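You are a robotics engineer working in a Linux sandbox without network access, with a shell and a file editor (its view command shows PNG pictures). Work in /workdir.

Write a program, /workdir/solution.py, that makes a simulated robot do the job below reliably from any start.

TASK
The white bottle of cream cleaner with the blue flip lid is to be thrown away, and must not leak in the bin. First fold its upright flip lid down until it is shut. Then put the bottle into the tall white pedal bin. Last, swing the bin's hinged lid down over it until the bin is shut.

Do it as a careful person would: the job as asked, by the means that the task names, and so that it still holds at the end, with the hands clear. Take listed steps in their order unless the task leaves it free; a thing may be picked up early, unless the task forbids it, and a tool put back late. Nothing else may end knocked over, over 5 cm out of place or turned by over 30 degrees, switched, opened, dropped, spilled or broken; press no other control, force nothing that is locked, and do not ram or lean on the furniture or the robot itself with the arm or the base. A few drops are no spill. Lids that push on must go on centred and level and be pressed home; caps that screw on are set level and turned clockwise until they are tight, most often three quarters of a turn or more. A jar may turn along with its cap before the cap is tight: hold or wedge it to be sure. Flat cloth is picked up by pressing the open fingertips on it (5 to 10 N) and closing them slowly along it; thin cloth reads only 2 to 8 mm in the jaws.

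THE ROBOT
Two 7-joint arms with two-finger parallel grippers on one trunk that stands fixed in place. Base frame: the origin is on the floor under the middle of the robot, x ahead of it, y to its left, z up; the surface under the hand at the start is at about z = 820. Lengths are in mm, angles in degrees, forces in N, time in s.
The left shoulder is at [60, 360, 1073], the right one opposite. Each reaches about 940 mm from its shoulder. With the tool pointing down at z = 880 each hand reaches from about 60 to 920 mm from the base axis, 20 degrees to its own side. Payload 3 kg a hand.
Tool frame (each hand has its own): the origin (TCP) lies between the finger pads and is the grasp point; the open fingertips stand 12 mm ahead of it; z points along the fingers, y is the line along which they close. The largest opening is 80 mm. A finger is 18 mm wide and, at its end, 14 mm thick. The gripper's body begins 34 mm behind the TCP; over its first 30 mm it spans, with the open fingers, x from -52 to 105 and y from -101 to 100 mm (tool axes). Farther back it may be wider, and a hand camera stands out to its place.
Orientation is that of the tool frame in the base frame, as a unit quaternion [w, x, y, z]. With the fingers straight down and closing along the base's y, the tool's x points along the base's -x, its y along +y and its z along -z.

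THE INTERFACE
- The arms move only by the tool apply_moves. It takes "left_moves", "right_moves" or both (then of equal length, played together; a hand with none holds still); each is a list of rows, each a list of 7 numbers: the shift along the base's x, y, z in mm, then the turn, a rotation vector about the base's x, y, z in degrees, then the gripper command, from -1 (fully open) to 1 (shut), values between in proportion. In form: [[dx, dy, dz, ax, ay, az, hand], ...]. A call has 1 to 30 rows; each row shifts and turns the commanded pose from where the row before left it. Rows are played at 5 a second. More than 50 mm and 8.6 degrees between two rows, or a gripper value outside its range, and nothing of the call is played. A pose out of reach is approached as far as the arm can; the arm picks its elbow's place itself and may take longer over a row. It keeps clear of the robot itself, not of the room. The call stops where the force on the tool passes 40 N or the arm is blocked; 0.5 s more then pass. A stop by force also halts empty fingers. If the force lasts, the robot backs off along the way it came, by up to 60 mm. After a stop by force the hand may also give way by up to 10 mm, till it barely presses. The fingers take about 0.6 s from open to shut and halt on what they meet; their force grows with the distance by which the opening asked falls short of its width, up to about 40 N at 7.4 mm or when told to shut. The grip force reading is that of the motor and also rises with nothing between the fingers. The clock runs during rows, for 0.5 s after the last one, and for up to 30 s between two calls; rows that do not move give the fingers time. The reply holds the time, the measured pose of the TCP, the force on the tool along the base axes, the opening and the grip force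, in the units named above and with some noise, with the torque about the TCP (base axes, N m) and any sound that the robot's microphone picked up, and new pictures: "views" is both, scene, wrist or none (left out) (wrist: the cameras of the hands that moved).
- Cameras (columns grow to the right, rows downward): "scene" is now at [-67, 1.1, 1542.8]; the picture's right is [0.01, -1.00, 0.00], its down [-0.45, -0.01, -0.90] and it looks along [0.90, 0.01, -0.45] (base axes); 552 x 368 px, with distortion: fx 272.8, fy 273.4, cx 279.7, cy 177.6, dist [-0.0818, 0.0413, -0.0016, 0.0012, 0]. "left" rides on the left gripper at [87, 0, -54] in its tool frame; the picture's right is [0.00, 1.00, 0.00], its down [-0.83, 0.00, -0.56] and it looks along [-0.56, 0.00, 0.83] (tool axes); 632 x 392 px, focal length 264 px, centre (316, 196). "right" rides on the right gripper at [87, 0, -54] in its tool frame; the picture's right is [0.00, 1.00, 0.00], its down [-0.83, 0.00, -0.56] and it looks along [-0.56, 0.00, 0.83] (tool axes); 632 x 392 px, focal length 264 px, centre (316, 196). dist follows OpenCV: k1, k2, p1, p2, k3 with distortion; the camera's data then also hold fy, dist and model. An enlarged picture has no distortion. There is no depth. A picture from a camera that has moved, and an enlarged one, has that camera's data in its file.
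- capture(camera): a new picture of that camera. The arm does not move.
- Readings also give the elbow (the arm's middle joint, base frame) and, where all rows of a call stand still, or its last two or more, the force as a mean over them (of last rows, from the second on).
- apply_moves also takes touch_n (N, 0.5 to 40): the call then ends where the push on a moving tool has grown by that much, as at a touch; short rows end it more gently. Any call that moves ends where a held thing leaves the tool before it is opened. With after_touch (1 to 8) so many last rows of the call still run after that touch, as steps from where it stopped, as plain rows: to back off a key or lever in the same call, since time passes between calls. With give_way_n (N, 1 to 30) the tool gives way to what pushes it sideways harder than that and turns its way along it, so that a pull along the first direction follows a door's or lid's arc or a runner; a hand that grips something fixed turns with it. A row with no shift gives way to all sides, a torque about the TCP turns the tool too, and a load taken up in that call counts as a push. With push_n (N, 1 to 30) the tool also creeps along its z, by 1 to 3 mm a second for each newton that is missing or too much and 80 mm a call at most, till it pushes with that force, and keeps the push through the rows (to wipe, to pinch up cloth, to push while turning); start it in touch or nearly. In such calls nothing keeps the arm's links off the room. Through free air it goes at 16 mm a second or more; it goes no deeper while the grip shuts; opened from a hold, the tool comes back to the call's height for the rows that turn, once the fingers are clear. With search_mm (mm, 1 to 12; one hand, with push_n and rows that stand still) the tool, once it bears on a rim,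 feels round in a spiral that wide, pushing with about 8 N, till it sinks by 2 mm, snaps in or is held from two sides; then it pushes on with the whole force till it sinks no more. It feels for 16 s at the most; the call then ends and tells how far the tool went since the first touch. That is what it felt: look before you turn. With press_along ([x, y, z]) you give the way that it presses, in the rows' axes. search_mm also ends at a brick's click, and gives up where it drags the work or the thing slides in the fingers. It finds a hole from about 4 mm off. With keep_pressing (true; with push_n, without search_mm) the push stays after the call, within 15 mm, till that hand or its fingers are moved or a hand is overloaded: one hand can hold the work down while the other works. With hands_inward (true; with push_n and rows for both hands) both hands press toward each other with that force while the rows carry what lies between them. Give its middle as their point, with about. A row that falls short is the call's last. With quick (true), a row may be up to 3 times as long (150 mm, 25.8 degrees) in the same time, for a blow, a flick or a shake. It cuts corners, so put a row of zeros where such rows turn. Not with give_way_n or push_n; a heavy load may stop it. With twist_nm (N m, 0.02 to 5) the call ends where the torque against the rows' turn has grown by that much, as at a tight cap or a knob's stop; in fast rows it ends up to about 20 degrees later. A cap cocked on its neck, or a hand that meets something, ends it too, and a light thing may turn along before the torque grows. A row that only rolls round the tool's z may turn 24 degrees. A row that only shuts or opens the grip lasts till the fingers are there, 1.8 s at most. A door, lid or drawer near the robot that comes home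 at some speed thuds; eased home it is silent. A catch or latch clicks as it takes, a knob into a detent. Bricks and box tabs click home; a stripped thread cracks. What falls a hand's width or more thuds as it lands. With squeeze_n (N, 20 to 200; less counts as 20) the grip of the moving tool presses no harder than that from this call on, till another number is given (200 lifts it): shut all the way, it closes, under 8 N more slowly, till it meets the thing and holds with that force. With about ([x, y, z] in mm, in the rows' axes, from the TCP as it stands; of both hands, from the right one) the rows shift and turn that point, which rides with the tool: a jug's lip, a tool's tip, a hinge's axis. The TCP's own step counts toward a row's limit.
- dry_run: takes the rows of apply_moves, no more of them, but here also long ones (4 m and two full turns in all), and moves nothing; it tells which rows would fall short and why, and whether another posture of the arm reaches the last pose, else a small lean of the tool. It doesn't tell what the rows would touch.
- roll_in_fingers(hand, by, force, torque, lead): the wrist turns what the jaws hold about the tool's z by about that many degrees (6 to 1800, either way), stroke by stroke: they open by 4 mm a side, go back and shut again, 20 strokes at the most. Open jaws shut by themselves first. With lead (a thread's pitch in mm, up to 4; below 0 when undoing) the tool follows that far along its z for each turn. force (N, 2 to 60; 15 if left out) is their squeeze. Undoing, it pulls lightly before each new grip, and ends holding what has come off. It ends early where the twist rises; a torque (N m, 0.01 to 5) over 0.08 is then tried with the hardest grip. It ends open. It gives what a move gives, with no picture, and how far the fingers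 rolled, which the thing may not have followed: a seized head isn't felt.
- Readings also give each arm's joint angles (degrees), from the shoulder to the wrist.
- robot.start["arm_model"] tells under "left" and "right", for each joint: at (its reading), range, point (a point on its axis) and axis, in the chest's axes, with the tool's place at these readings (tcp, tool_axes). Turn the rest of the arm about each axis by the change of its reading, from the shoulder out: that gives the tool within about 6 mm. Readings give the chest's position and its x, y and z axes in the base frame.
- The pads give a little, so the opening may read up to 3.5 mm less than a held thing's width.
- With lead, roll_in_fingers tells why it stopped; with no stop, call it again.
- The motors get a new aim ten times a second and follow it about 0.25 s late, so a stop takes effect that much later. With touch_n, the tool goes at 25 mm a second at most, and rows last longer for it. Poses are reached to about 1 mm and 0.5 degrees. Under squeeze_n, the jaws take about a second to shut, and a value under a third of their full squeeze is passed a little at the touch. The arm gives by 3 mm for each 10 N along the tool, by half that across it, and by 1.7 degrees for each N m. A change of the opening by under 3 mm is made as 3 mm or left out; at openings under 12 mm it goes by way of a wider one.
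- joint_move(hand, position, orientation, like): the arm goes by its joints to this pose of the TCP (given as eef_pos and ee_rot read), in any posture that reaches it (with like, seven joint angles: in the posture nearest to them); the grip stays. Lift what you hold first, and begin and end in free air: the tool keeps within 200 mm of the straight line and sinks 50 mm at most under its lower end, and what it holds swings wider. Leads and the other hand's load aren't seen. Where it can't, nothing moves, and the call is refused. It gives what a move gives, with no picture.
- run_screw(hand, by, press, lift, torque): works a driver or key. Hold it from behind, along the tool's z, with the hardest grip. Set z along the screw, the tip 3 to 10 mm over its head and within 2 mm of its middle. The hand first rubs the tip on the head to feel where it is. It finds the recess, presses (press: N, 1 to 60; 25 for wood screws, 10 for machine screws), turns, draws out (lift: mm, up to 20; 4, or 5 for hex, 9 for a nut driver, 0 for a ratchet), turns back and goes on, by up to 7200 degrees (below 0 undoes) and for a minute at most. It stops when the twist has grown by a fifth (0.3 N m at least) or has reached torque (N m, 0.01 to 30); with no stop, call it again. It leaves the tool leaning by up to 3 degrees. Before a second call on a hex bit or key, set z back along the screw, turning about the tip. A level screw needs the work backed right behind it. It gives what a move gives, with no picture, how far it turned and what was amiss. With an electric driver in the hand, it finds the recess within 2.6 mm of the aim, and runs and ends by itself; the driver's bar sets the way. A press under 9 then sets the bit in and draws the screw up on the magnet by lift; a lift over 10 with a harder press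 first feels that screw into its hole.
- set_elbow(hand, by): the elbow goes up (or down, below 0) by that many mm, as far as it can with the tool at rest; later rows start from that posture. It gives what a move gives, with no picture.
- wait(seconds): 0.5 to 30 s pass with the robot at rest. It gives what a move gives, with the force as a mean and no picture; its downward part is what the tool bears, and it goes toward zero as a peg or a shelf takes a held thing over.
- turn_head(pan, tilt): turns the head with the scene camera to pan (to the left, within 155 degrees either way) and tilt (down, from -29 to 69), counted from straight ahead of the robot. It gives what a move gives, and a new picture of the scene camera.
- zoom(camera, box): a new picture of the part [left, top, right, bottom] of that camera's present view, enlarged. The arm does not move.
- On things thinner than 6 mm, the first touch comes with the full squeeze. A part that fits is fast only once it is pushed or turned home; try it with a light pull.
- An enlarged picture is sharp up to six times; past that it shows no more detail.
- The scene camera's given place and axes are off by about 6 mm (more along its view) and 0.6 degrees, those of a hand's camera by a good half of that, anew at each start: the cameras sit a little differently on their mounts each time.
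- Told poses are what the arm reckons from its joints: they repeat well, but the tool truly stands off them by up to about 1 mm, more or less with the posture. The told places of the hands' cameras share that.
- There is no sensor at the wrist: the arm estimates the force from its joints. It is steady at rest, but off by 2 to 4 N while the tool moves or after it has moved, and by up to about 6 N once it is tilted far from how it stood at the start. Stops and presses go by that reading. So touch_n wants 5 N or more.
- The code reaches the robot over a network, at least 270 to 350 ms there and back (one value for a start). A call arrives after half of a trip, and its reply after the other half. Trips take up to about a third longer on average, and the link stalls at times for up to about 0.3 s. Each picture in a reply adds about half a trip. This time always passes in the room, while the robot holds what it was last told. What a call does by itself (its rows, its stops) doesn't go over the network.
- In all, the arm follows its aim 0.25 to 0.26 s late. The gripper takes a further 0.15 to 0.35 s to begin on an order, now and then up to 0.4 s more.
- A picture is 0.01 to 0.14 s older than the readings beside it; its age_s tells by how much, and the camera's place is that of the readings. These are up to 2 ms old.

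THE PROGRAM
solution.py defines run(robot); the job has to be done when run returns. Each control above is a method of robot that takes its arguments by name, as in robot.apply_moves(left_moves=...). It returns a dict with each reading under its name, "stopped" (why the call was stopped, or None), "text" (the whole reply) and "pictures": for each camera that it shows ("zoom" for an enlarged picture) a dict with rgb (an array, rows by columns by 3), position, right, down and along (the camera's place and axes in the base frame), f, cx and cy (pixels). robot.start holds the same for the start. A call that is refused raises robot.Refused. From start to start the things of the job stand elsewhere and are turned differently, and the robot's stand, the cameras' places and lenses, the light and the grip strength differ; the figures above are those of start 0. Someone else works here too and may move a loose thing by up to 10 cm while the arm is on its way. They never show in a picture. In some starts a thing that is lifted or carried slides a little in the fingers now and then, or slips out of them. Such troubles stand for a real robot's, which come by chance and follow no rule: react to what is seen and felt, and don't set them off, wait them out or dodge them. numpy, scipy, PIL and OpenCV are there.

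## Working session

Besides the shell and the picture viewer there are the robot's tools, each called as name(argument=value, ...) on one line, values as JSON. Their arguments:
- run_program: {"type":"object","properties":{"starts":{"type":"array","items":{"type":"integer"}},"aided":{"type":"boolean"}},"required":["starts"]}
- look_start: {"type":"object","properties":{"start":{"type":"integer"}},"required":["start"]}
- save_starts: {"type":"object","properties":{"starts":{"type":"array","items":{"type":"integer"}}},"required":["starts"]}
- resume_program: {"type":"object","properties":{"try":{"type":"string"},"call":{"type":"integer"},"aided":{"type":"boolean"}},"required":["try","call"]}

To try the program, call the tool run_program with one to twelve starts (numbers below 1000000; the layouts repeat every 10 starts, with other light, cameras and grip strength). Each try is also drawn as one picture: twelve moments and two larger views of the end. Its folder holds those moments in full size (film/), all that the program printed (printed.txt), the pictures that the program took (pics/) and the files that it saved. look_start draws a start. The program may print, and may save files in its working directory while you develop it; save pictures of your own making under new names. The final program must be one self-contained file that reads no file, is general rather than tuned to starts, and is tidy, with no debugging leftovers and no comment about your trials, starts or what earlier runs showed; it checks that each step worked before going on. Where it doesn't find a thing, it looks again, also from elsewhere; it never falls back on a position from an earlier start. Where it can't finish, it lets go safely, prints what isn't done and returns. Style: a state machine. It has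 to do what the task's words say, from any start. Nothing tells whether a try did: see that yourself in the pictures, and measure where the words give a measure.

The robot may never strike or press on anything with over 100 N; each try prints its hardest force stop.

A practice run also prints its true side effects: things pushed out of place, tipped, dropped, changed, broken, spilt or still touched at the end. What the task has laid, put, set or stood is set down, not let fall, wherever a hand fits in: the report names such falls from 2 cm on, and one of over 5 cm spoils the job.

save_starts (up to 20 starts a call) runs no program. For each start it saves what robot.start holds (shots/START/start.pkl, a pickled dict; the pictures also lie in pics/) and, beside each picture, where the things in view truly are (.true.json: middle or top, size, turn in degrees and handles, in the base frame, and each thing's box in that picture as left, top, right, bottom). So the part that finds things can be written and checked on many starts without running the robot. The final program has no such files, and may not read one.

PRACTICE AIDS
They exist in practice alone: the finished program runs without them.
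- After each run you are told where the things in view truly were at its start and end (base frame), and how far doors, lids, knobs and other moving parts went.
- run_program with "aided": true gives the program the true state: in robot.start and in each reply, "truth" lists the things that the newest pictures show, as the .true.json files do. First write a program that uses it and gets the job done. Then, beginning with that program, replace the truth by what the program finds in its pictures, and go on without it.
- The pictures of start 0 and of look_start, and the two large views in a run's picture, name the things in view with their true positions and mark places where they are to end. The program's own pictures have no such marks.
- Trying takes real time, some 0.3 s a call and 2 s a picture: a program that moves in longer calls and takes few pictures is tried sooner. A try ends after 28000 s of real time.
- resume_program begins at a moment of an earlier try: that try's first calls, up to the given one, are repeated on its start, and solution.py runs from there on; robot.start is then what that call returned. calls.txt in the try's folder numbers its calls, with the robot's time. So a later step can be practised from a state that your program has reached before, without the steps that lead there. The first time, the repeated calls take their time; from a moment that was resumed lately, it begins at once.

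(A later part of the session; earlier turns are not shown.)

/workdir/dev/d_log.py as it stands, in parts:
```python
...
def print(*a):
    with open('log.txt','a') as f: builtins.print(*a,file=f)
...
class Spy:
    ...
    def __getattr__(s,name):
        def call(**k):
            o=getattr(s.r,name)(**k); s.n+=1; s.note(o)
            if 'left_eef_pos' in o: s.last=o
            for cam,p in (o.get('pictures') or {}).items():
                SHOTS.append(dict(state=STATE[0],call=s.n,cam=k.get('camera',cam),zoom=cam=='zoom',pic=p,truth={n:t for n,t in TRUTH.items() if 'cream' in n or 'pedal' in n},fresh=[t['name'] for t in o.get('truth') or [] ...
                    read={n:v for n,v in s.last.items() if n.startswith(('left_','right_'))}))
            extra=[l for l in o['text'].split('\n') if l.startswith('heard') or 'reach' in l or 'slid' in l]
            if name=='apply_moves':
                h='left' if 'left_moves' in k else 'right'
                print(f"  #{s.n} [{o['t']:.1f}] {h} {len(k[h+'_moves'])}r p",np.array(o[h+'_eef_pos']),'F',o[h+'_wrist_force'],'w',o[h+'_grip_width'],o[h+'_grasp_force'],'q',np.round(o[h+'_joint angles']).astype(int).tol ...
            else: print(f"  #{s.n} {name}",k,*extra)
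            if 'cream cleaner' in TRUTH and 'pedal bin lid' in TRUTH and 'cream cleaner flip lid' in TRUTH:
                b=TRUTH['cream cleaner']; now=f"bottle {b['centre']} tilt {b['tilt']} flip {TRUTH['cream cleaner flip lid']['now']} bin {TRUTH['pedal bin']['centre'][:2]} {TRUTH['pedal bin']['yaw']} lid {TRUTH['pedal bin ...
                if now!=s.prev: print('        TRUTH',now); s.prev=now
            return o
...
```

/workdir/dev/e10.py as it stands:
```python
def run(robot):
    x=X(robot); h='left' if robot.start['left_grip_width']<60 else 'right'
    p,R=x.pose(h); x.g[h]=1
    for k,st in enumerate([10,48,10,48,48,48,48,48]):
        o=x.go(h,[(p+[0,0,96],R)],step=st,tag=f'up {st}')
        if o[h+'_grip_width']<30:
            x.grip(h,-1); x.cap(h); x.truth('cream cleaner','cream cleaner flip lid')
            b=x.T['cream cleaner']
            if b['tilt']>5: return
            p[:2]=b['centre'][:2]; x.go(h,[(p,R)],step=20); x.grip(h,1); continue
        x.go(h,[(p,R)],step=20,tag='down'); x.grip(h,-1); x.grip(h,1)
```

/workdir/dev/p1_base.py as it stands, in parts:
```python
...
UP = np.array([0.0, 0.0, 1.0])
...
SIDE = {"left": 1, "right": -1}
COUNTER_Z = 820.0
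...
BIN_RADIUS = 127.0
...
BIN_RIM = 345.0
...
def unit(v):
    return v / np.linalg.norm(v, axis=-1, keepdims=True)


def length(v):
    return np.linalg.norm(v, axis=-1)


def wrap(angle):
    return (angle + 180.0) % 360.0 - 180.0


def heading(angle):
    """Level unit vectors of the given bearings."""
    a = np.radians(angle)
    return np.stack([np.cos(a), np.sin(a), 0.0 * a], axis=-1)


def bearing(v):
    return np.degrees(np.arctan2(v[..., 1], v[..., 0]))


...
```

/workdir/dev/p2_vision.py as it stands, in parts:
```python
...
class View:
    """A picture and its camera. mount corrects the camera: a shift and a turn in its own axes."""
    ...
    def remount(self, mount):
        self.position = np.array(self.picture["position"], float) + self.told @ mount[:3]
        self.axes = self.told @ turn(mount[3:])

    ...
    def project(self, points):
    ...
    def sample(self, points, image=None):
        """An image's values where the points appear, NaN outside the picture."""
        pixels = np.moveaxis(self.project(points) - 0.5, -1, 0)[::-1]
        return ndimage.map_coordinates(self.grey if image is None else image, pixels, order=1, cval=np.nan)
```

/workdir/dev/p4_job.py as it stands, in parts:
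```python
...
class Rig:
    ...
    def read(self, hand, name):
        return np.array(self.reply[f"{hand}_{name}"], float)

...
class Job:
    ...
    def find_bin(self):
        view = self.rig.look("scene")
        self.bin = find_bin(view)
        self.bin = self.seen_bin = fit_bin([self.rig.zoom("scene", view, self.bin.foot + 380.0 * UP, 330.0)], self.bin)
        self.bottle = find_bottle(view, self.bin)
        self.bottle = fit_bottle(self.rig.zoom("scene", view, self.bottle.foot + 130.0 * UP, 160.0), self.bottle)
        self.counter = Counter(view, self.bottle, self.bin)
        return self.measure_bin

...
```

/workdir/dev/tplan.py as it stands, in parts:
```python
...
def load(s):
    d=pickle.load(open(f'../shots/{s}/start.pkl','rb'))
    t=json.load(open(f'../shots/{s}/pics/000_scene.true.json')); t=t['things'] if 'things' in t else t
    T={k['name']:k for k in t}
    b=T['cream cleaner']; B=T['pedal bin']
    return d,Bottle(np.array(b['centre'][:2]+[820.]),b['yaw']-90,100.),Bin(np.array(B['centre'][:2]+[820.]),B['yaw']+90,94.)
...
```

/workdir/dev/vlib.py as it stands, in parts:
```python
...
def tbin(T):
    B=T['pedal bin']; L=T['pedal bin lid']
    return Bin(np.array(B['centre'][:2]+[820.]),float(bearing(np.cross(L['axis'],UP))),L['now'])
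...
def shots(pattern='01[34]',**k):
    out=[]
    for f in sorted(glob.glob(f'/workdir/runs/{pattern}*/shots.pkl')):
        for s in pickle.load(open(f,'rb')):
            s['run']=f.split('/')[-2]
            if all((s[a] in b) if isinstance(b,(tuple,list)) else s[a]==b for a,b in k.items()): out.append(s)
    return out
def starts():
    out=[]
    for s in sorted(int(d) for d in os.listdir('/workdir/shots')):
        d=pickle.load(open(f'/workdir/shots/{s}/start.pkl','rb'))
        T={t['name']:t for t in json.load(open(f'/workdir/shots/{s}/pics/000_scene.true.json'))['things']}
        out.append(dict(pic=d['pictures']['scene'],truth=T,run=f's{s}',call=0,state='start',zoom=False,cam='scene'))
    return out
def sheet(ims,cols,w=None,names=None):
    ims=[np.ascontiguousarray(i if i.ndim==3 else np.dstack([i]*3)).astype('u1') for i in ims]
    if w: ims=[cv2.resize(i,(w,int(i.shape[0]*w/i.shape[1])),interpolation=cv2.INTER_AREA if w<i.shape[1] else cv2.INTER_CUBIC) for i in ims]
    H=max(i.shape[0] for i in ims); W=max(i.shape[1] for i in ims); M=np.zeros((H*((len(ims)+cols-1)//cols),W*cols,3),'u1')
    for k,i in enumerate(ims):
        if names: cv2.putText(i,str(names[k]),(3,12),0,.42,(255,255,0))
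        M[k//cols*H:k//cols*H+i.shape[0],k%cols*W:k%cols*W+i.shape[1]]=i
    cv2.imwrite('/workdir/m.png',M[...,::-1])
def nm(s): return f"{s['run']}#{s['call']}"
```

View /workdir/m.png

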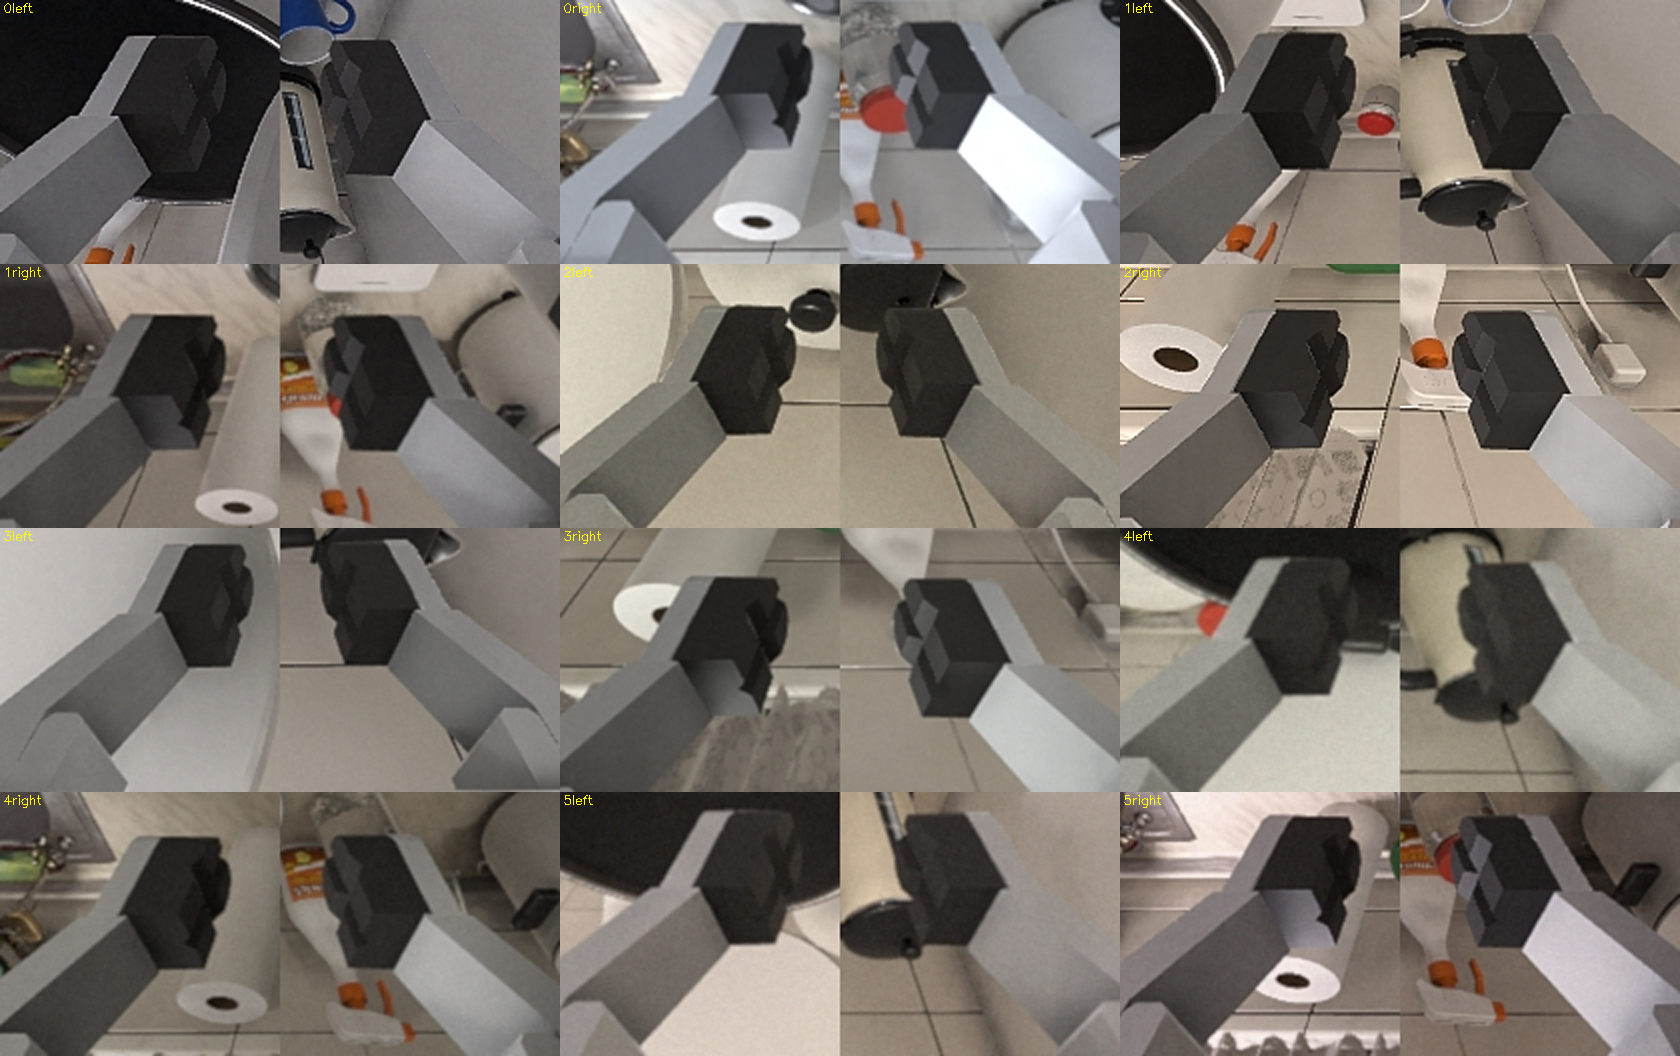

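```bash
cd /workdir/dev
cat > /tmp/f1.py <<'E'
exec(open('/workdir/dev/vlib.py').read())
P=[]
for s in range(20):
    d=pickle.load(open(f'/workdir/shots/{s}/start.pkl','rb'))
    for h in SIDE:
        R=Rotation.from_quat(np.roll(d[h+'_ee_rot'],-1)).as_matrix()
        v=View(d['pictures'][h]); v.lg=np.log(cv2.GaussianBlur(v.grey,(0,0),0.6)+12)
        P.append((v,np.array(d[h+'_eef_pos']),R,f'{s}{h}'))
def edges(g):
    t,b,tip,xh,xl,sl=g
    k=np.linspace(.12,.88,10)[:,None]; on=[];nr=[]
    for s in(-1,1):
        y=s*(40+t)
        for a,bb,n in (((xh,y+s*sl,tip),(xh,y,-b),(0,s,0)),((xh,y,-b),(-xl,y,-b),(0,s,0)),((xh,y,tip),(xh,s*42,tip),(0,0,1)),((-xl,y,-b),(-xl,s*43,-b),(-1,0,0))):
            kk=k if n[1] else k[::2]
            on.append(np.array(a)+kk*(np.array(bb)-a)); nr.append(np.tile(n,(len(kk),1)))
    return np.vstack(on),np.vstack(nr)
def score(p,g,sh,w):
    v,o,R,_=p; on,nr=edges(g)
    pts=o+on@R.T; n=nr@R.T
    q=pts-(sh@v.told.T)[:,None]
    d=v.sample(q+w*n,v.lg)-v.sample(q-w*n,v.lg)
    return np.nan_to_num(np.tanh(d/0.8)).mean(axis=1)
def fit(p,g,c=None):
    steps=(1.5,.7,.3,.12) if c is None else (.3,.12)
    c=np.zeros(3) if c is None else c
    for st in steps:
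        n=8 if st>1 else 3
        G=np.stack(np.meshgrid(*[np.arange(-n,n+1)]*3),-1).reshape(-1,3)*st*[1,1,1.5]+c
        sc=score(p,g,G,max(st,.5)); c=G[sc.argmax()]
    return c,sc.max()
g=np.array([8,9,9.5,9,9,0.])
F=[fit(p,g) for p in P]
for it in range(6):
    f=lambda g:-np.mean([score(p,g,c[None],.5)[0] for p,(c,_) in zip(P,F)])
    r=optimize.minimize(f,g,method='Powell',options=dict(maxfev=250,xtol=.02,direc=np.eye(6)*.3),bounds=[(x-1.5,x+1.5) for x in g]); g=r.x
    F=[fit(p,g,c) for p,(c,_) in zip(P,F)]
    C=np.array([c for c,_ in F]); print(np.round(g,2).tolist(),r.fun,C.mean(0),C.std(0))
print(np.round([s for _,s in F],2).tolist())
ims=[]
for p,(c,s) in list(zip(P,F))[:12]:
    v,o,R,n=p; v.remount(np.r_[c,0,0,0]); im=cv2.resize(v.rgb,None,fx=3,fy=3,interpolation=cv2.INTER_CUBIC)
    for q in v.project(o+edges(g)[0]@R.T): cv2.circle(im,tuple(np.round(q*3-.5).astype(int).tolist()),1,(255,0,0),-1)
    ims.append(np.hstack([im[780:1110,420:690],im[780:1110,1200:1470]]))
sheet(ims,3,None,[p[3] for p in P])
E
time python3 /tmp/f1.py
```

```text
[7.95, 8.95, 8.0, 9.15, 9.33, 0.11] -0.5846087 [-0.3  2.9 -2.4] [2.1 2.5 4.5]
[7.97, 8.91, 6.5, 9.2, 9.41, 0.04] -0.607965 [-0.2  2.9 -2.4] [2.1 2.5 4.6]
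[7.99, 8.88, 5.0, 9.02, 9.47, 0.23] -0.7176838 [-0.3  2.9 -2.4] [2.1 2.4 4.5]
[7.99, 8.84, 4.73, 9.23, 9.53, 0.02] -0.72783995 [-0.3  2.9 -2.4] [2.1 2.4 4.5]
[7.99, 8.84, 4.72, 9.23, 9.52, 0.02] -0.72797453 [-0.3  2.9 -2.4] [2.1 2.4 4.5]
[7.98, 8.84, 4.71, 9.23, 9.52, 0.02] -0.7280215 [-0.3  2.9 -2.4] [2.1 2.4 4.5]
[0.699999988079071, 0.6499999761581421, 0.8199999928474426, 0.7300000190734863, 0.7200000286102295, 0.8100000023841858, 0.7200000286102295, 0.6499999761581421, 0.6200000047683716, 0.7300000190734863, 0.6800000071525574, 0.49000000953674316, 0.7799999713897705, 0.8700000047683716, 0.7900000214576721, 0.6399999856948853, 0.8100000023841858, 0.7099999785423279, 0.7400000095367432, 0.699999988079071, 0.6499999761581421, 0.699999988079071, 0.8299999833106995, 0.7200000286102295, 0.6899999976158142, 0.6499999761581421, 0.7099999785423279, 0.7599999904632568, 0.7300000190734863, 0.7099999785423279, 0.7400000095367432, 0.7400000095367432, 0.7900000214576721, 0.7099999785423279, 0.7599999904632568, 0.7900000214576721, 0.8399999737739563, 0.6899999976158142, 0.7599999904632568, 0.7900000214576721]
real	0m13.412s
user	0m12.889s
sys	0m0.624s
```

View /workdir/m.png

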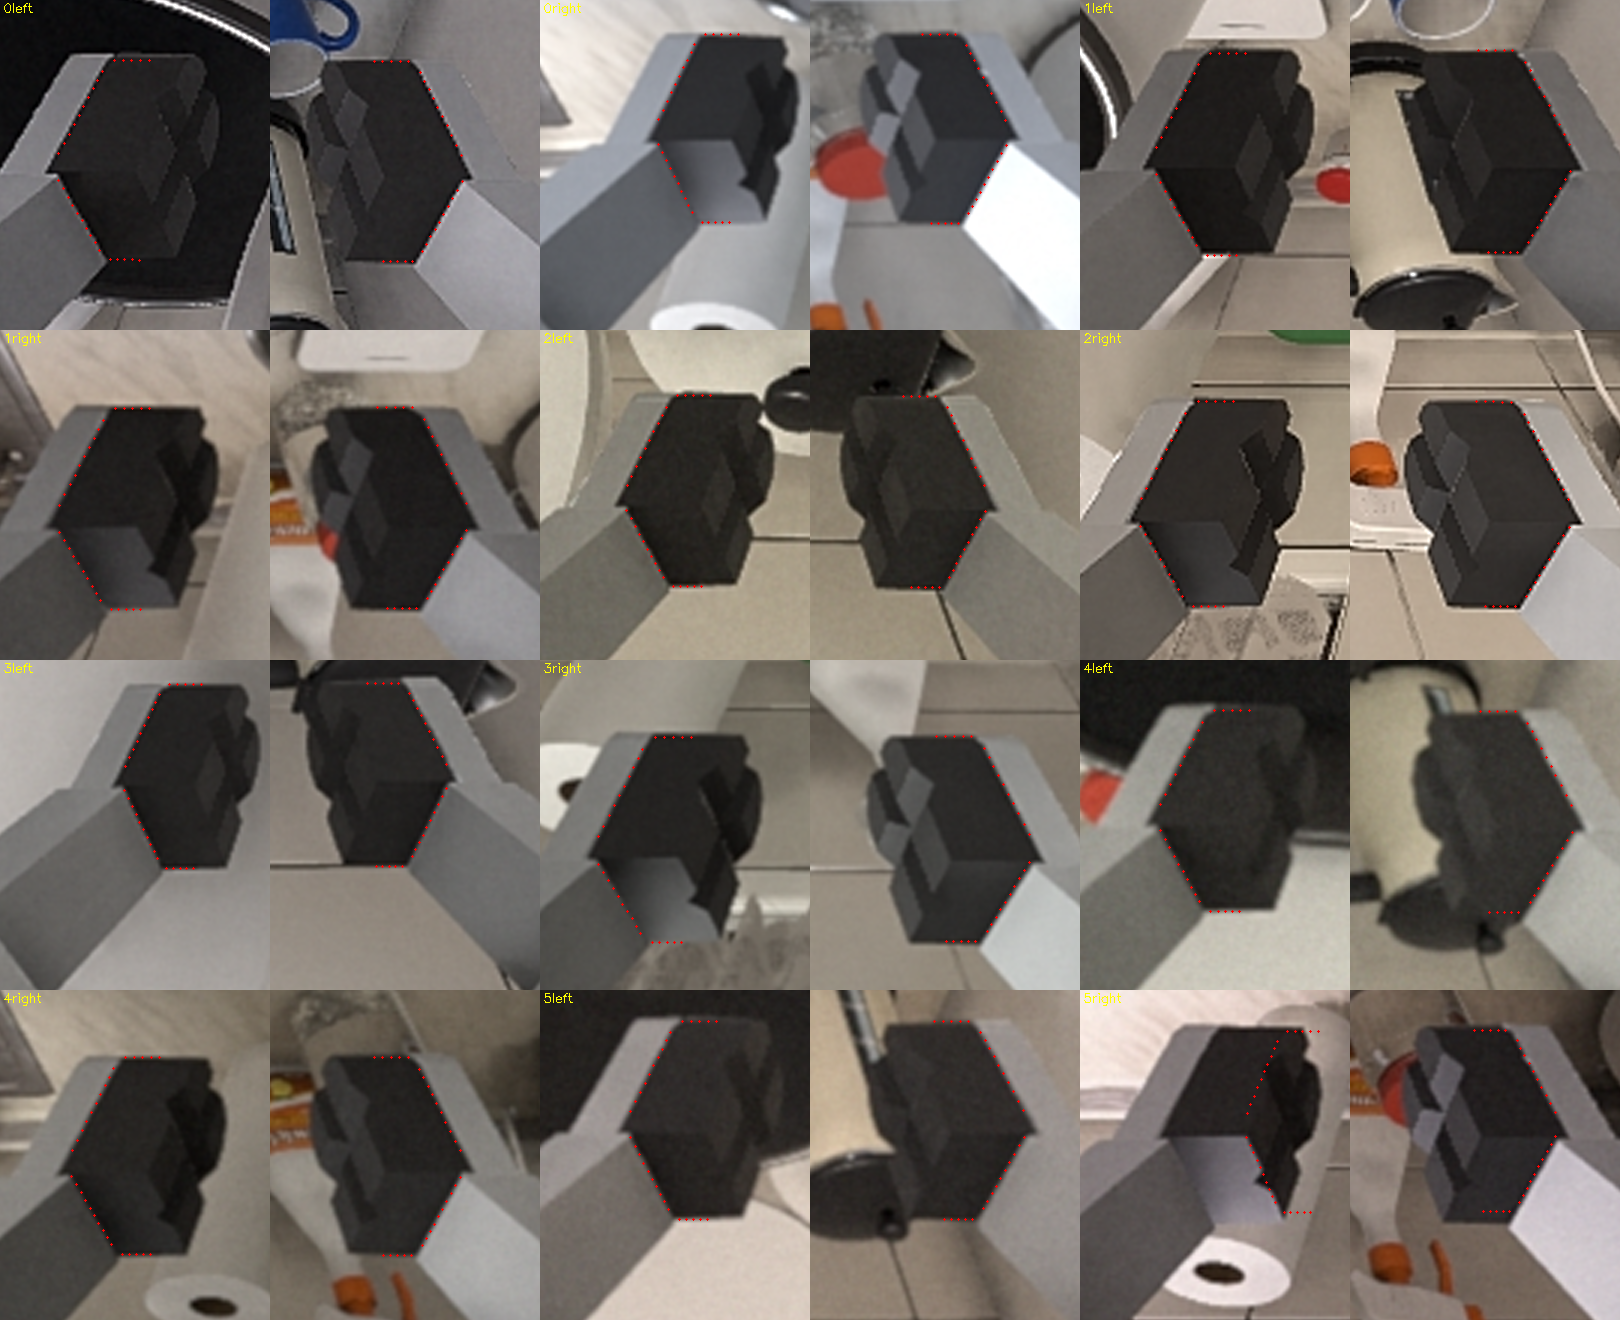

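```bash
cd /workdir/dev; cat > /tmp/f2.py <<'E'
exec(open('/workdir/dev/vlib.py').read())
P=[]
def add(pic,rd,h,name,T=None):
    R=Rotation.from_quat(np.roll(rd[h+'_ee_rot'],-1)).as_matrix()
    v=View(pic); v.lg=np.log(cv2.GaussianBlur(v.grey,(0,0),0.6)+12)
    P.append((v,np.array(rd[h+'_eef_pos']),R,name,rd[h+'_grip_width'],T))
for s in range(20):
    d=pickle.load(open(f'/workdir/shots/{s}/start.pkl','rb'))
    for h in SIDE: add(d['pictures'][h],d,h,f'{s}{h}')
for s in shots(state='measure_bin'): add(s['pic'],s['read'],s['cam'],nm(s)+s['cam'],s['truth'])
def edges(g,w=80):
    t,t2,b,tip,xh,xl,sl,sl2=g
    k=np.linspace(.12,.88,10)[:,None]; on=[];nr=[]
    for s in(-1,1):
        y=s*(w/2+t); y2=s*(w/2+t2)
        for a,bb,n in (((xh,y+s*sl,tip),(xh,y,-b),(0,s,0)),((xh,y2,-b),(-xl,y2+s*sl2,-b),(0,s,0)),((xh,y,tip),(xh,s*(w/2+2),tip),(0,0,1)),((-xl,y2,-b),(-xl,s*(w/2+3),-b),(-1,0,0))):
            kk=k if n[1] else k[::2]
            on.append(np.array(a)+kk*(np.array(bb)-a)); nr.append(np.tile(n,(len(kk),1)))
    return np.vstack(on),np.vstack(nr)
def score(p,g,sh,w):
    v,o,R,_,wd,_=p; on,nr=edges(g,wd)
    pts=o+on@R.T; n=nr@R.T
    q=pts-(sh[:,:3]@v.told.T)[:,None]+np.radians(sh[:,3,None,None])*np.cross(pts-v.position,v.told[:,2])
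    d=v.sample(q+w*n,v.lg)-v.sample(q-w*n,v.lg)
    return np.nan_to_num(np.tanh(d/(0.4 if w>1 else .8))).mean(axis=1)
def fit(p,g,c=None):
    steps=(1.5,.7,.3,.12) if c is None else (.3,.12)
    c=np.zeros(4) if c is None else c
    for st in steps:
        n=8 if st>1 else 2
        G=np.stack(np.meshgrid(*[np.arange(-n,n+1)]*3,[0] if st>1 else [-1,0,1]),-1).reshape(-1,4)*st*[1,1,1.5,.7]+c
        sc=score(p,g,G,max(st,.5)); c=G[sc.argmax()]
    return c,sc.max()
g=np.array([8.7,8.2,4.6,8.9,9.4,9.4,0,0.])
F=[fit(p,g) for p in P]
for it in range(3):
    f=lambda g:-np.mean([score(p,g,c[None],.5)[0] for p,(c,_) in zip(P,F)])
    r=optimize.minimize(f,g,method='Powell',options=dict(maxfev=250,xtol=.02,direc=np.eye(8)*.3),bounds=[(x-1.,x+1.) for x in g]); g=r.x
    F=[fit(p,g,c) for p,(c,_) in zip(P,F)]
    C=np.array([c for c,_ in F]); print(np.round(g,2).tolist(),r.fun,C[:40].mean(0),C[:40].std(0))
F=[fit(p,g) for p in P]
print(np.round([100*s for _,s in F]).astype(int).tolist())
a=np.arange(0,360,5.); rr=np.arange(108,130,.25); prof=[]
for p,(c,s) in zip(P,F):
    v,o,R,n,w,T=p
    if T is None: continue
    v.remount(np.r_[c[:3],0,0,c[3]]); B=tbin(T); aa=a[abs(wrap(a-B.hinge))>22]
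    def ring(x,r): return (B.foot+345*UP+x)[...,None,:]+r*heading(aa)
    def sc(x): return -np.nanmean(2*v.sample(ring(x,118.5),v.lg)-v.sample(ring(x,115.5),v.lg)-v.sample(ring(x,121.5),v.lg))
    r=optimize.minimize(sc,np.zeros(3),method='Nelder-Mead',options=dict(initial_simplex=np.vstack([np.zeros(3),np.eye(3)*1.5])))
    print(n,c,'ring err world',r.x,'cam',r.x@v.told,round(r.fun,2))
    prof.append([np.nanmedian(v.sample(ring(r.x,q))) for q in rr])
for r,q in zip(rr[::4],np.mean(prof,0)[::4]): print(int(r),int(q),end='; ')
E
time python3 /tmp/f2.py
```

```text
[8.52, 8.37, 4.58, 9.15, 9.39, 9.33, -0.03, 0.03] -0.74696434 [-0.1  0.   0.5  0. ] [2.  2.4 4.4 0.2]
[8.52, 8.36, 4.59, 9.15, 9.39, 9.32, -0.04, 0.03] -0.74846274 [-0.1  0.   0.5  0. ] [2.  2.4 4.4 0.2]
[8.52, 8.35, 4.59, 9.16, 9.39, 9.31, -0.05, 0.03] -0.74858665 [-0.1  0.   0.5  0. ] [2.  2.4 4.4 0.2]
[71, 65, 85, 74, 77, 81, 72, 67, 64, 74, 68, 60, 81, 87, 80, 69, 81, 79, 78, 71, 70, 70, 85, 73, 70, 66, 73, 76, 74, 76, 79, 76, 79, 72, 83, 79, 85, 76, 77, 80, 83, 79, 73, 64, 73, 75, 77, 69, 75, 73, 76, 75, 83, 70, 79, 72, 75, 72, 74, 68]
013_start0#7left [ 1.7 -1.3  1.1 -0.3] ring err world [-0.   0.3  2.5] cam [-0.   1.2 -2.2] -1.66
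013_start0#9left [ 0.3 -2.8  1.  -0.3] ring err world [-0.5 -0.1  1.9] cam [ 0.1  0.4 -1.9] -1.45
013_start3#7left [ -0.9   1.1 -10.8   0.4] ring err world [1.2 0.  2.3] cam [ 0.   1.9 -1.8] -1.37
013_start3#9left [ -1.1   0.8 -11.5   0.3] ring err world [-0.3 -0.3  2.1] cam [-0.2  1.  -1.9] -1.27
014_start1#7left [-0.6  0.6  1.8  0.2] ring err world [-0.9  0.2  3.2] cam [-0.3  0.9 -3.2] -1.52
014_start1#10left [-1.4 -0.6  2.7 -0.3] ring err world [-0.9  0.4  1.3] cam [-0.5  0.3 -1.5] -1.37
014_start2#7left [ 0.8 -3.5 -3.2 -0.1] ring err world [-1.   0.   2.2] cam [ 0.  -0.3 -2.4] -1.43
014_start2#9left [ 1.2 -4.  -2.5  0. ] ring err world [0.1 0.4 1.4] cam [ 0.2  0.1 -1.5] -1.33
014_start4#7left [-1.3 -0.5  2.1 -0.3] ring err world [-0.3  0.1  1.8] cam [ 0.1  0.4 -1.8] -1.19
014_start4#9left [-2.3  0.   2.1 -0.3] ring err world [-0.7 -0.4  2.5] cam [-0.6  0.9 -2.3] -1.15
014_start5#7left [-2.4  0.9  1.2 -0.1] ring err world [ 0.4 -0.8  0.6] cam [-0.9 -0.1 -0.5] -1.15
014_start5#9left [-2.   2.5  0.3  0. ] ring err world [-1.4  0.5  1.6] cam [-0.7 -0.4 -2.1] -1.11
014_start6#7left [ 2.3  0.1  0.  -0.2] ring err world [-1.2  0.2  1.5] cam [ 1.   0.3 -1.7] -1.46
014_start6#9left [ 2.5  0.7  0.6 -0.3] ring err world [-0.   0.7  1.9] cam [ 1.   0.2 -1.8] -1.28
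014_start7#7left [1.7 2.3 1.2 0.1] ring err world [-0.2  0.2  2.2] cam [ 0.1  0.6 -2.1] -1.31
014_start7#9left [1.  2.  1.3 0.1] ring err world [-0.3  0.2  2.3] cam [-0.2  0.5 -2.2] -1.33
014_start8#7left [-0.7  0.7 -6.8  0.1] ring err world [ 0.  -0.2  3.1] cam [-0.2  1.  -2.9] -1.34
014_start8#9left [ 0.8  1.5 -5.4  0.2] ring err world [ 0.3 -0.7  2.3] cam [ 0.5  1.4 -2. ] -1.29
014_start9#7left [ 4.6  6.  -0.2  0.2] ring err world [-1.1  0.5  0.6] cam [ 0.4 -0.8 -1. ] -1.32
014_start9#9left [ 5.9  5.8 -0.6  0.5] ring err world [0.  1.2 1.1] cam [ 0.1 -0.8 -1.5] -1.23
108 16; 109 17; 110 18; 111 19; 112 19; 113 22; 114 29; 115 57; 116 77; 117 82; 118 150; 119 203; 120 119; 121 75; 122 97; 123 161; 124 171; 125 171; 126 168; 127 168; 128 168; 129 166; 
real	0m15.510s
user	0m13.495s
sys	0m1.856s
```

```bash
cd /workdir/dev; cat >> /tmp/f2.py <<'E'
print()
for p,(c,s) in zip(P,F):
    v,o,R,n,w,T=p
    if T is None: continue
    v.remount(np.r_[c[:3],0,0,c[3]])
    print(n,'told',(np.array(v.picture['position'])-o)@R,'cal',(v.position-o)@R, 'axes',np.round(Rotation.from_matrix(R.T@v.told).as_euler('xyz',degrees=True),2).tolist(), v.picture['age_s'])
E
python3 /tmp/f2.py | tail -20; grep -n -m3 -A12 "capture" ../runs/014_start2/calls.txt | head -30
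```

```text
013_start0#7left told [ 86.8  -0.2 -53.6] cal [ 87.2   1.5 -51.9] axes [-34.29, -0.18, 90.02] 0.021
013_start0#9left told [ 85.4   0.2 -54.2] cal [ 87.2   0.5 -51.7] axes [-34.32, 0.1, 89.67] 0.041
013_start3#7left told [ 85.   -0.1 -50. ] cal [ 90.2  -1.  -59.6] axes [-34.43, -0.13, 90.01] 0.035
013_start3#9left told [ 84.1  -0.7 -49.9] cal [ 89.9  -1.8 -59.9] axes [-34.17, 0.15, 89.82] 0.028
014_start1#7left told [ 86.8  -0.3 -53.1] cal [ 85.3  -0.9 -51.9] axes [-34.07, -0.12, 89.94] 0.035
014_start1#10left told [ 86.4   0.  -54.3] cal [ 85.4  -1.4 -51.7] axes [-34.23, 0.14, 90.04] 0.045
014_start2#7left told [ 86.7   0.1 -53.6] cal [ 91.4   0.9 -54.3] axes [-34.23, -0.12, 89.98] 0.034
014_start2#9left told [ 86.8  -0.7 -54.3] cal [ 91.5   0.5 -54.2] axes [-34.25, -0.0, 89.82] 0.037
014_start4#7left told [ 86.1   0.1 -54. ] cal [ 85.4  -1.3 -52. ] axes [-34.11, -0.12, 90.08] 0.134
014_start4#9left told [ 86.7   0.5 -53.6] cal [ 85.5  -1.9 -51.9] axes [-34.19, 0.03, 89.85] 0.128
014_start5#7left told [ 86.5   1.  -54.7] cal [ 85.1  -1.5 -54.3] axes [-34.27, -0.08, 90.01] 0.019
014_start5#9left told [ 87.1   0.2 -53.3] cal [ 84.9  -1.8 -54.5] axes [-34.11, -0.06, 89.83] 0.041
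014_start6#7left told [ 87.   -0.  -53.6] cal [ 86.9   2.3 -53.7] axes [-34.37, 0.02, 89.9] 0.042
014_start6#9left told [ 87.6  -0.6 -53.9] cal [ 86.8   1.9 -53.8] axes [-34.23, 0.18, 89.84] 0.028
014_start7#7left told [ 86.8  -0.6 -53.4] cal [ 84.2   1.  -53.7] axes [-34.27, -0.03, 90.02] 0.026
014_start7#9left told [ 86.6   0.1 -53.6] cal [ 84.2   1.1 -53.6] axes [-34.27, -0.06, 90.04] 0.047
014_start8#7left told [ 85.7   1.3 -53.1] cal [ 88.9   0.6 -59.1] axes [-34.22, -0.03, 89.87] 0.034
014_start8#9left told [ 87.3  -0.1 -53.8] cal [ 89.1   0.8 -59. ] axes [-34.25, -0.08, 89.89] 0.032
014_start9#7left told [ 88.7  -0.  -53.8] cal [ 83.9   4.6 -57.4] axes [-34.25, 0.08, 89.88] 0.028
014_start9#9left told [ 88.3  -0.9 -53.7] cal [ 83.9   5.  -57.5] axes [-34.2, -0.1, 89.84] 0.046
3:3 5.0 s capture
4-4 5.5 s zoom
5-5 6.1 s zoom
6-6 8.8 s apply_moves
7:7 9.2 s capture
8-8 13.5 s apply_moves
9:9 14.0 s capture
10-10 18.4 s apply_moves
11-11 20.6 s apply_moves
12-12 21.0 s capture
13-13 23.9 s apply_moves
14-14 25.8 s apply_moves
15-15 28.7 s apply_moves
16-16 31.2 s apply_moves
17-17 32.6 s apply_moves
18-18 34.3 s apply_moves
19-19 34.6 s capture
20-20 40.9 s apply_moves
21-21 41.3 s capture
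```

```bash
cd /workdir/dev; cat > p2_vision.py <<'E'

# ======================================================================================
# Vision
# ======================================================================================

CAMERA_PLACE = np.array([87.0, 0.0, -54.0])
CAMERA_VIEW = np.array([-0.56, 0.0, 0.83])


class View:
    """A picture and its camera. shade is the logarithm of the brightness."""

    def __init__(self, picture):
        self.rgb, self.position = np.asarray(picture["rgb"]), np.array(picture["position"], float)
        self.axes = np.array([picture[axis] for axis in ("right", "down", "along")], float).T
        self.focus = np.array([picture["f"], picture.get("fy") or picture["f"]], float)
        self.middle = np.array([picture["cx"], picture["cy"]], float)
        self.lens = np.array(picture["dist"] if picture.get("dist") is not None else np.zeros(5), float)
        grey = cv2.cvtColor(self.rgb, cv2.COLOR_RGB2GRAY).astype(np.float32)
        self.shade = np.log(cv2.GaussianBlur(grey, (0, 0), 0.6) + 12.0)

    def scale(self, points):
        """Pixels per mm at the points."""
        return self.focus[0] / np.maximum((points - self.position) @ self.axes[:, 2], 1.0)

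    def project(self, points):
        local = (points - self.position) @ self.axes
        x, y = np.moveaxis(np.clip(local[..., :2] / np.maximum(local[..., 2:], 1.0), -3.0, 3.0), -1, 0)
        k1, k2, p1, p2, _ = self.lens
        r2 = x * x + y * y
        gain = 1.0 + k1 * r2 + k2 * r2 * r2
        bent = [x * gain + 2 * p1 * x * y + p2 * (r2 + 2 * x * x),
                y * gain + 2 * p2 * x * y + p1 * (r2 + 2 * y * y)]
        return np.stack(bent, axis=-1) * self.focus + self.middle

    def rays(self, pixels):
        pixels = np.asarray(pixels, float)
        flat = cv2.undistortPoints(((pixels - self.middle) / self.focus).reshape(-1, 1, 2), np.eye(3), self.lens)
        return unit(np.column_stack([flat[:, 0], np.ones(len(flat))]) @ self.axes.T).reshape(pixels.shape[:-1] + (3,))

    def on_level(self, pixels, z):
        """Where the pixels' rays meet a level plane."""
        rays = self.rays(pixels)
        return self.position + rays * (z - self.position[2]) / np.minimum(rays[..., 2:], -1e-3)

    def sample(self, points, image=None):
        """An image's values where the points appear, NaN outside the picture."""
        pixels = np.moveaxis(self.project(points) - 0.5, -1, 0)[::-1]
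        return ndimage.map_coordinates(self.shade if image is None else image, pixels, order=1, cval=np.nan)

    def contrast(self, bright, dark, softness=0.6):
        """Near 1 where a bright point is much brighter than its dark one, near -1 if it is darker."""
        return np.nan_to_num(np.tanh((self.sample(bright) - self.sample(dark)) / softness))


def grid(*ticks):
    return np.stack(np.meshgrid(*ticks, indexing="ij"), axis=-1).reshape(-1, len(ticks))


def climb(score, start, reach, step, rounds=4):
    """The best settings and their score: on a grid round a start, then on ever finer ones."""
    best, reach, step = (np.array(v, float) for v in (start, reach, step))
    counts = np.ceil(reach / step)
    for _ in range(rounds + 1):
        tries = best + step * grid(*(np.arange(-n, n + 1) for n in counts))
        scores = np.concatenate([score(tries[i:i + 2000]) for i in range(0, len(tries), 2000)])
        best, step, counts = tries[scores.argmax()], step / 2, np.minimum(counts, 2)
    return best, scores.max()


def find_camera_place(view, tcp, axes, opening):
    """Where a hand's camera sits in the tool frame, from the outlines of the black finger pads."""
    points, normals = [], []
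    for start, end, normal, count in (((9.4, 8.5, 9.2), (9.4, 8.5, -4.6), (0, 1, 0), 10),
                                      ((9.4, 8.4, -4.6), (-9.3, 8.4, -4.6), (0, 1, 0), 10),
                                      ((9.4, 8.5, 9.2), (9.4, 2.0, 9.2), (0, 0, 1), 5),
                                      ((-9.3, 8.4, -4.6), (-9.3, 3.0, -4.6), (-1, 0, 0), 5)):
        line = np.linspace(start, end, count + 2)[1:-1] + [0.0, opening / 2, 0.0]
        for mirror in ([1, 1, 1], [1, -1, 1]):
            points.append(line * mirror)
            normals.append(np.tile(normal, (count, 1)) * mirror)
    points, normals = np.vstack(points), np.vstack(normals) @ axes.T

    def score(width, softness):
        def of(places):
            seen = view.position + (points - places[:, None]) @ axes.T
            return view.contrast(seen + width * normals, seen - width * normals, softness).mean(axis=1)
        return of

    place, _ = climb(score(1.5, 0.4), CAMERA_PLACE, [13.0, 10.0, 15.0], [1.3] * 3, rounds=0)
    place, quality = climb(score(0.6, 0.8), place, [3.0] * 3, [0.6] * 3, rounds=2)
    return place if quality > 0.5 else None


# ---- The bin ----

RING_RADIUS, RING_HEIGHT = 118.6, 347.0


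def find_bin(view):
    """The foot of a tall white can with a dark opening, roughly, or None."""
    feet = grid(np.arange(250.0, 1100.0, 14.0), np.arange(-650.0, 650.0, 10.0), [COUNTER_Z])
    mouth = np.vstack([heading(np.arange(0.0, 360.0, a)) * r for a, r in ((120, 30), (45, 65), (22.5, 92))])
    inside = view.sample(feet[:, None] + mouth + BIN_RIM * UP)
    sides, heights = grid([-50.0, -25.0, 0.0, 25.0, 50.0], [70.0, 150.0, 230.0, 300.0]).T
    front = heading(bearing(view.position - feet)[:, None] + sides) * BIN_RADIUS
    wall = view.sample(feet[:, None] + front + np.outer(heights, UP))
    score = np.nan_to_num(np.percentile(wall, 20, axis=1) - np.percentile(inside, 85, axis=1))
    if score.max() < 0.6:
        return None
    good = (score > 0.85 * score.max()) & (length(feet - feet[score.argmax()]) < 80.0)
    return feet[good].mean(axis=0)


def ring_contrast(view, feet, angles, width):
    """How well the thin bright ring on a bin's rim shows at each bearing."""
    out, middle = heading(angles), feet[..., None, :] + RING_HEIGHT * UP
    ring, inner, outer = (view.sample(middle + (RING_RADIUS + k * width) * out) for k in (0, -1, 1))
    return np.nan_to_num(np.tanh((ring - inner) / 2.0) + np.tanh((ring - outer) / 2.0))


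def fit_rim(view, foot, reach, depth):
    """The bin's foot from its ring, searched across the line of sight and along it, or None."""
    sight = unit(foot + RING_HEIGHT * UP - view.position)
    across = unit(np.cross(sight, view.axes[:, 1]))
    axes = np.array([across, np.cross(sight, across), sight])
    dark = np.vstack([heading(np.arange(0.0, 360.0, 20.0)) * r + BIN_RIM * UP for r in (95.0, 107.0)])

    def rough(shifts):
        feet = foot + shifts @ axes
        inside = np.nan_to_num(view.sample(feet[:, None] + dark), nan=5.0).mean(axis=1)
        return ring_contrast(view, feet, np.arange(0.0, 360.0, 10.0), 6.0).mean(axis=1) - 0.2 * inside

    def fine(shifts):
        return ring_contrast(view, foot + shifts @ axes, np.arange(0.0, 360.0, 3.0), 3.0).mean(axis=1)

    stride = 0.018 * length(foot + RING_HEIGHT * UP - view.position)
    shift, _ = climb(rough, np.zeros(3), [reach, reach, depth], [2.0, 2.0, stride], rounds=1)
    shift, quality = climb(fine, shift, [2.0, 2.0, stride], [0.7, 0.7, stride / 3], rounds=3)
    return foot + shift @ axes, quality
E
cat > /tmp/b1.py <<'E'
exec(open('/workdir/dev/vlib.py').read())
for s in starts()+shots(state='find_bin',zoom=False):
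    v=View(s['pic']); B=tbin(s['truth']); t=time.time(); f=find_bin(v); t1=time.time()
    if f is None: print(nm(s),None); continue
    g,q=fit_rim(v,f,24,70)
    print(nm(s),f-B.foot,g-B.foot,round(q,2),round(t1-t,2),round(time.time()-t1,2))
for s in shots(state='find_bin',zoom=True,call=4):
    v=View(s['pic']); B=tbin(s['truth'])
    g,q=fit_rim(v,B.foot,40,70)
    print(nm(s),g-B.foot,round(q,2))
E
python3 /tmp/b1.py
```

```text
s0#0 [ 7.8 -4.2  0. ] [-23.3  -9.   14. ] 0.14 0.07 0.09
s1#0 [-30.    8.9   0. ] [ -6.5   6.4 -13. ] 0.1 0.05 0.1
s2#0 [1.1 3.1 0. ] [-3.1  0.8  0.4] 0.3 0.05 0.11
s3#0 [-6.6  5.   0. ] [-6.7  1.8  0.1] 0.22 0.05 0.11
s4#0 [42.6 15.2  0. ] [ 5.5  1.8 15.9] 0.07 0.05 0.1
s5#0 [ 5. 10.  0.] [-17.7   5.6   6.7] 0.12 0.05 0.09
s6#0 [11.  11.8  0. ] [-8.5  7.6  8.6] 0.11 0.05 0.09
s7#0 [-3.  1.  0.] [ 2.   5.  -5.1] 0.21 0.05 0.11
s8#0 [ 0.6 -4.7  0. ] [-7.5 -6.   4.5] 0.16 0.05 0.11
s9#0 [ 9.3 -6.   0. ] [ -5.  -10.    8.3] 0.11 0.05 0.1
s10#0 [-7.5 -0.1  0. ] [-10.6   0.7   0.1] 0.12 0.05 0.09
s11#0 [-8.5 12.9  0. ] [-11.2  11.3   0.2] 0.13 0.05 0.1
s12#0 [-0.8  5.   0. ] [-2.3  3.3 -4. ] 0.29 0.05 0.11
s13#0 [-2.4  1.9  0. ] [-4.2 -0.4 -0.9] 0.19 0.05 0.11
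s14#0 [-4.2 -8.   0. ] [-2.2 -8.3 -2.1] 0.08 0.05 0.1
s15#0 [-1.3 -1.5  0. ] [-11.4  -5.5   0.2] 0.17 0.05 0.1
s16#0 [-12.5  11.3   0. ] [-2.1 10.3 -7.3] 0.13 0.05 0.1
s17#0 [-17.  -4.   0.] [-5.2 -2.9 -8. ] 0.14 0.05 0.11
s18#0 [-6.  5.  0.] [-1.3  7.7 -6.3] 0.17 0.05 0.11
s19#0 [3.7 6.7 0. ] [-6.1  3.1  3. ] 0.11 0.05 0.1
013_start0#3 [ 6.6 -3.3  0. ] [-22.3  -8.9  13.4] 0.13 0.05 0.1
013_start3#3 [-2.4  1.9  0. ] [-6.5  1.8 -0.3] 0.22 0.05 0.11
014_start1#3 [-33.5   8.5   0. ] [ -6.4   6.3 -12.9] 0.1 0.05 0.1
014_start2#3 [-4.6  4.7  0. ] [-3.3  0.8  0.5] 0.3 0.05 0.11
014_start4#3 [42.  15.9  0. ] [ 2.3  1.1 17.7] 0.08 0.05 0.1
014_start5#3 [ 5.  12.2  0. ] [-17.3   5.7   6.5] 0.12 0.05 0.09
014_start6#3 [ 8.4 12.1  0. ] [-7.7  7.7  8.2] 0.11 0.05 0.09
014_start7#3 [-4.9  1.9  0. ] [ 1.6  4.9 -4.9] 0.21 0.05 0.1
014_start8#3 [ 2.6 -2.8  0. ] [-7.2 -5.9  4.3] 0.16 0.05 0.1
014_start9#3 [ 9.9 -6.5  0. ] [ -4.6 -10.1   8.2] 0.11 0.05 0.09
013_start0#4 [-21.1  -8.4  12.7] 0.32
013_start3#4 [-8.3  1.   1.7] 0.37
014_start1#4 [ -9.6   6.5 -10.2] 0.26
014_start2#4 [-2.6  0.5  1. ] 0.49
014_start4#4 [ 1.4  0.7 17.9] 0.28
014_start5#4 [-17.3   5.5   7.1] 0.31
014_start6#4 [-3.2  7.9  5.4] 0.28
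014_start7#4 [ 2.2  4.6 -4.5] 0.42
014_start8#4 [-8.  -6.2  5. ] 0.39
014_start9#4 [ -5.3 -10.1   8.9] 0.33
```

```bash
cd /workdir/dev; cat >> vlib.py <<'E'
def wview(s,place=None):
    h=s['cam']; rd=s['read']; v=View(s['pic'])
    v.tcp=np.array(rd[h+'_eef_pos']); v.R=Rotation.from_quat(np.roll(rd[h+'_ee_rot'],-1)).as_matrix()
    if place is None: place=find_camera_place(v,v.tcp,v.R,rd[h+'_grip_width'])
    v.place=place
    if place is not None: v.position=v.tcp+v.R@place
    return v
def rect(v,pts): return np.nan_to_num(np.dstack([v.sample(pts,v.rgb[...,c].astype(float)) for c in range(3)]))
E
cat > /tmp/b2.py <<'E'
exec(open('/workdir/dev/vlib.py').read())
ims=[];names=[]
for s in shots(state='measure_bin'):
    v=wview(s); B=tbin(s['truth']); t=time.time()
    g,q=fit_rim(v,B.foot+[15,-20,0],45,15)
    print(nm(s),v.place,g-B.foot,round(q,2),round(time.time()-t,2))
    a,b=np.meshgrid(np.arange(-60,60,.33),np.arange(160,90,-.33))
    pts=g+349*UP+b[...,None]*heading(B.hinge)+a[...,None]*heading(B.hinge-90)
    im=255*(rect(v,pts)/255)**.6; im[:,182]=(255,0,0); im[int(35/.33),::3]=(255,0,0)
    ims.append(im); names.append(nm(s))
sheet(ims,4,None,names)
E
python3 /tmp/b2.py
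```

```text
013_start0#7 [ 87.    1.6 -51.7] [-0.   0.7  0.2] 0.69 0.32
013_start0#9 [ 87.2   0.6 -51.7] [-0.2  0.  -0.3] 0.62 0.31
013_start3#7 [ 90.3  -1.2 -59.5] [ 1.1 -0.2  0. ] 0.57 0.26
013_start3#9 [ 89.9  -2.  -59.9] [-0.6 -0.5 -0.1] 0.53 0.26
014_start1#7 [ 85.5  -1.  -52. ] [-0.8 -0.2  1.3] 0.66 0.3
014_start1#10 [ 85.4  -1.2 -51.7] [-0.4  0.3 -0.9] 0.58 0.27
014_start2#7 [ 91.5   0.8 -54.3] [-1.   0.1  0.1] 0.6 0.32
014_start2#9 [ 91.6   0.4 -54.1] [-0.1  0.5 -0.7] 0.56 0.28
014_start4#7 [ 85.3  -1.1 -52. ] [-0.2  0.4 -0.5] 0.51 0.27
014_start4#9 [ 85.5  -1.7 -51.9] [-0.5 -0.3  0.2] 0.49 0.26
014_start5#7 [ 85.2  -1.4 -54.3] [ 0.3 -0.7 -1.4] 0.49 0.29
014_start5#9 [ 85.   -1.8 -54.6] [-1.4  0.6 -0.6] 0.47 0.26
014_start6#7 [ 87.    2.5 -53.7] [-1.5  0.3 -0.7] 0.62 0.32
014_start6#9 [ 86.7   2.  -53.7] [ 0.5  0.8 -0.5] 0.55 0.28
014_start7#7 [ 84.2   1.  -53.8] [-0.2  0.1  0.2] 0.56 0.27
014_start7#9 [ 84.4   1.  -53.7] [-0.5  0.4  0.1] 0.55 0.27
014_start8#7 [ 89.    0.6 -59.1] [-0.1 -0.3  0.9] 0.57 0.33
014_start8#9 [ 89.    0.6 -59.1] [ 0.  -0.9  0.2] 0.54 0.27
014_start9#7 [ 83.8   4.3 -57.3] [-1.   0.1 -1.7] 0.55 0.32
014_start9#9 [ 83.8   4.7 -57.6] [-0.6  1.  -0.9] 0.52 0.27
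```

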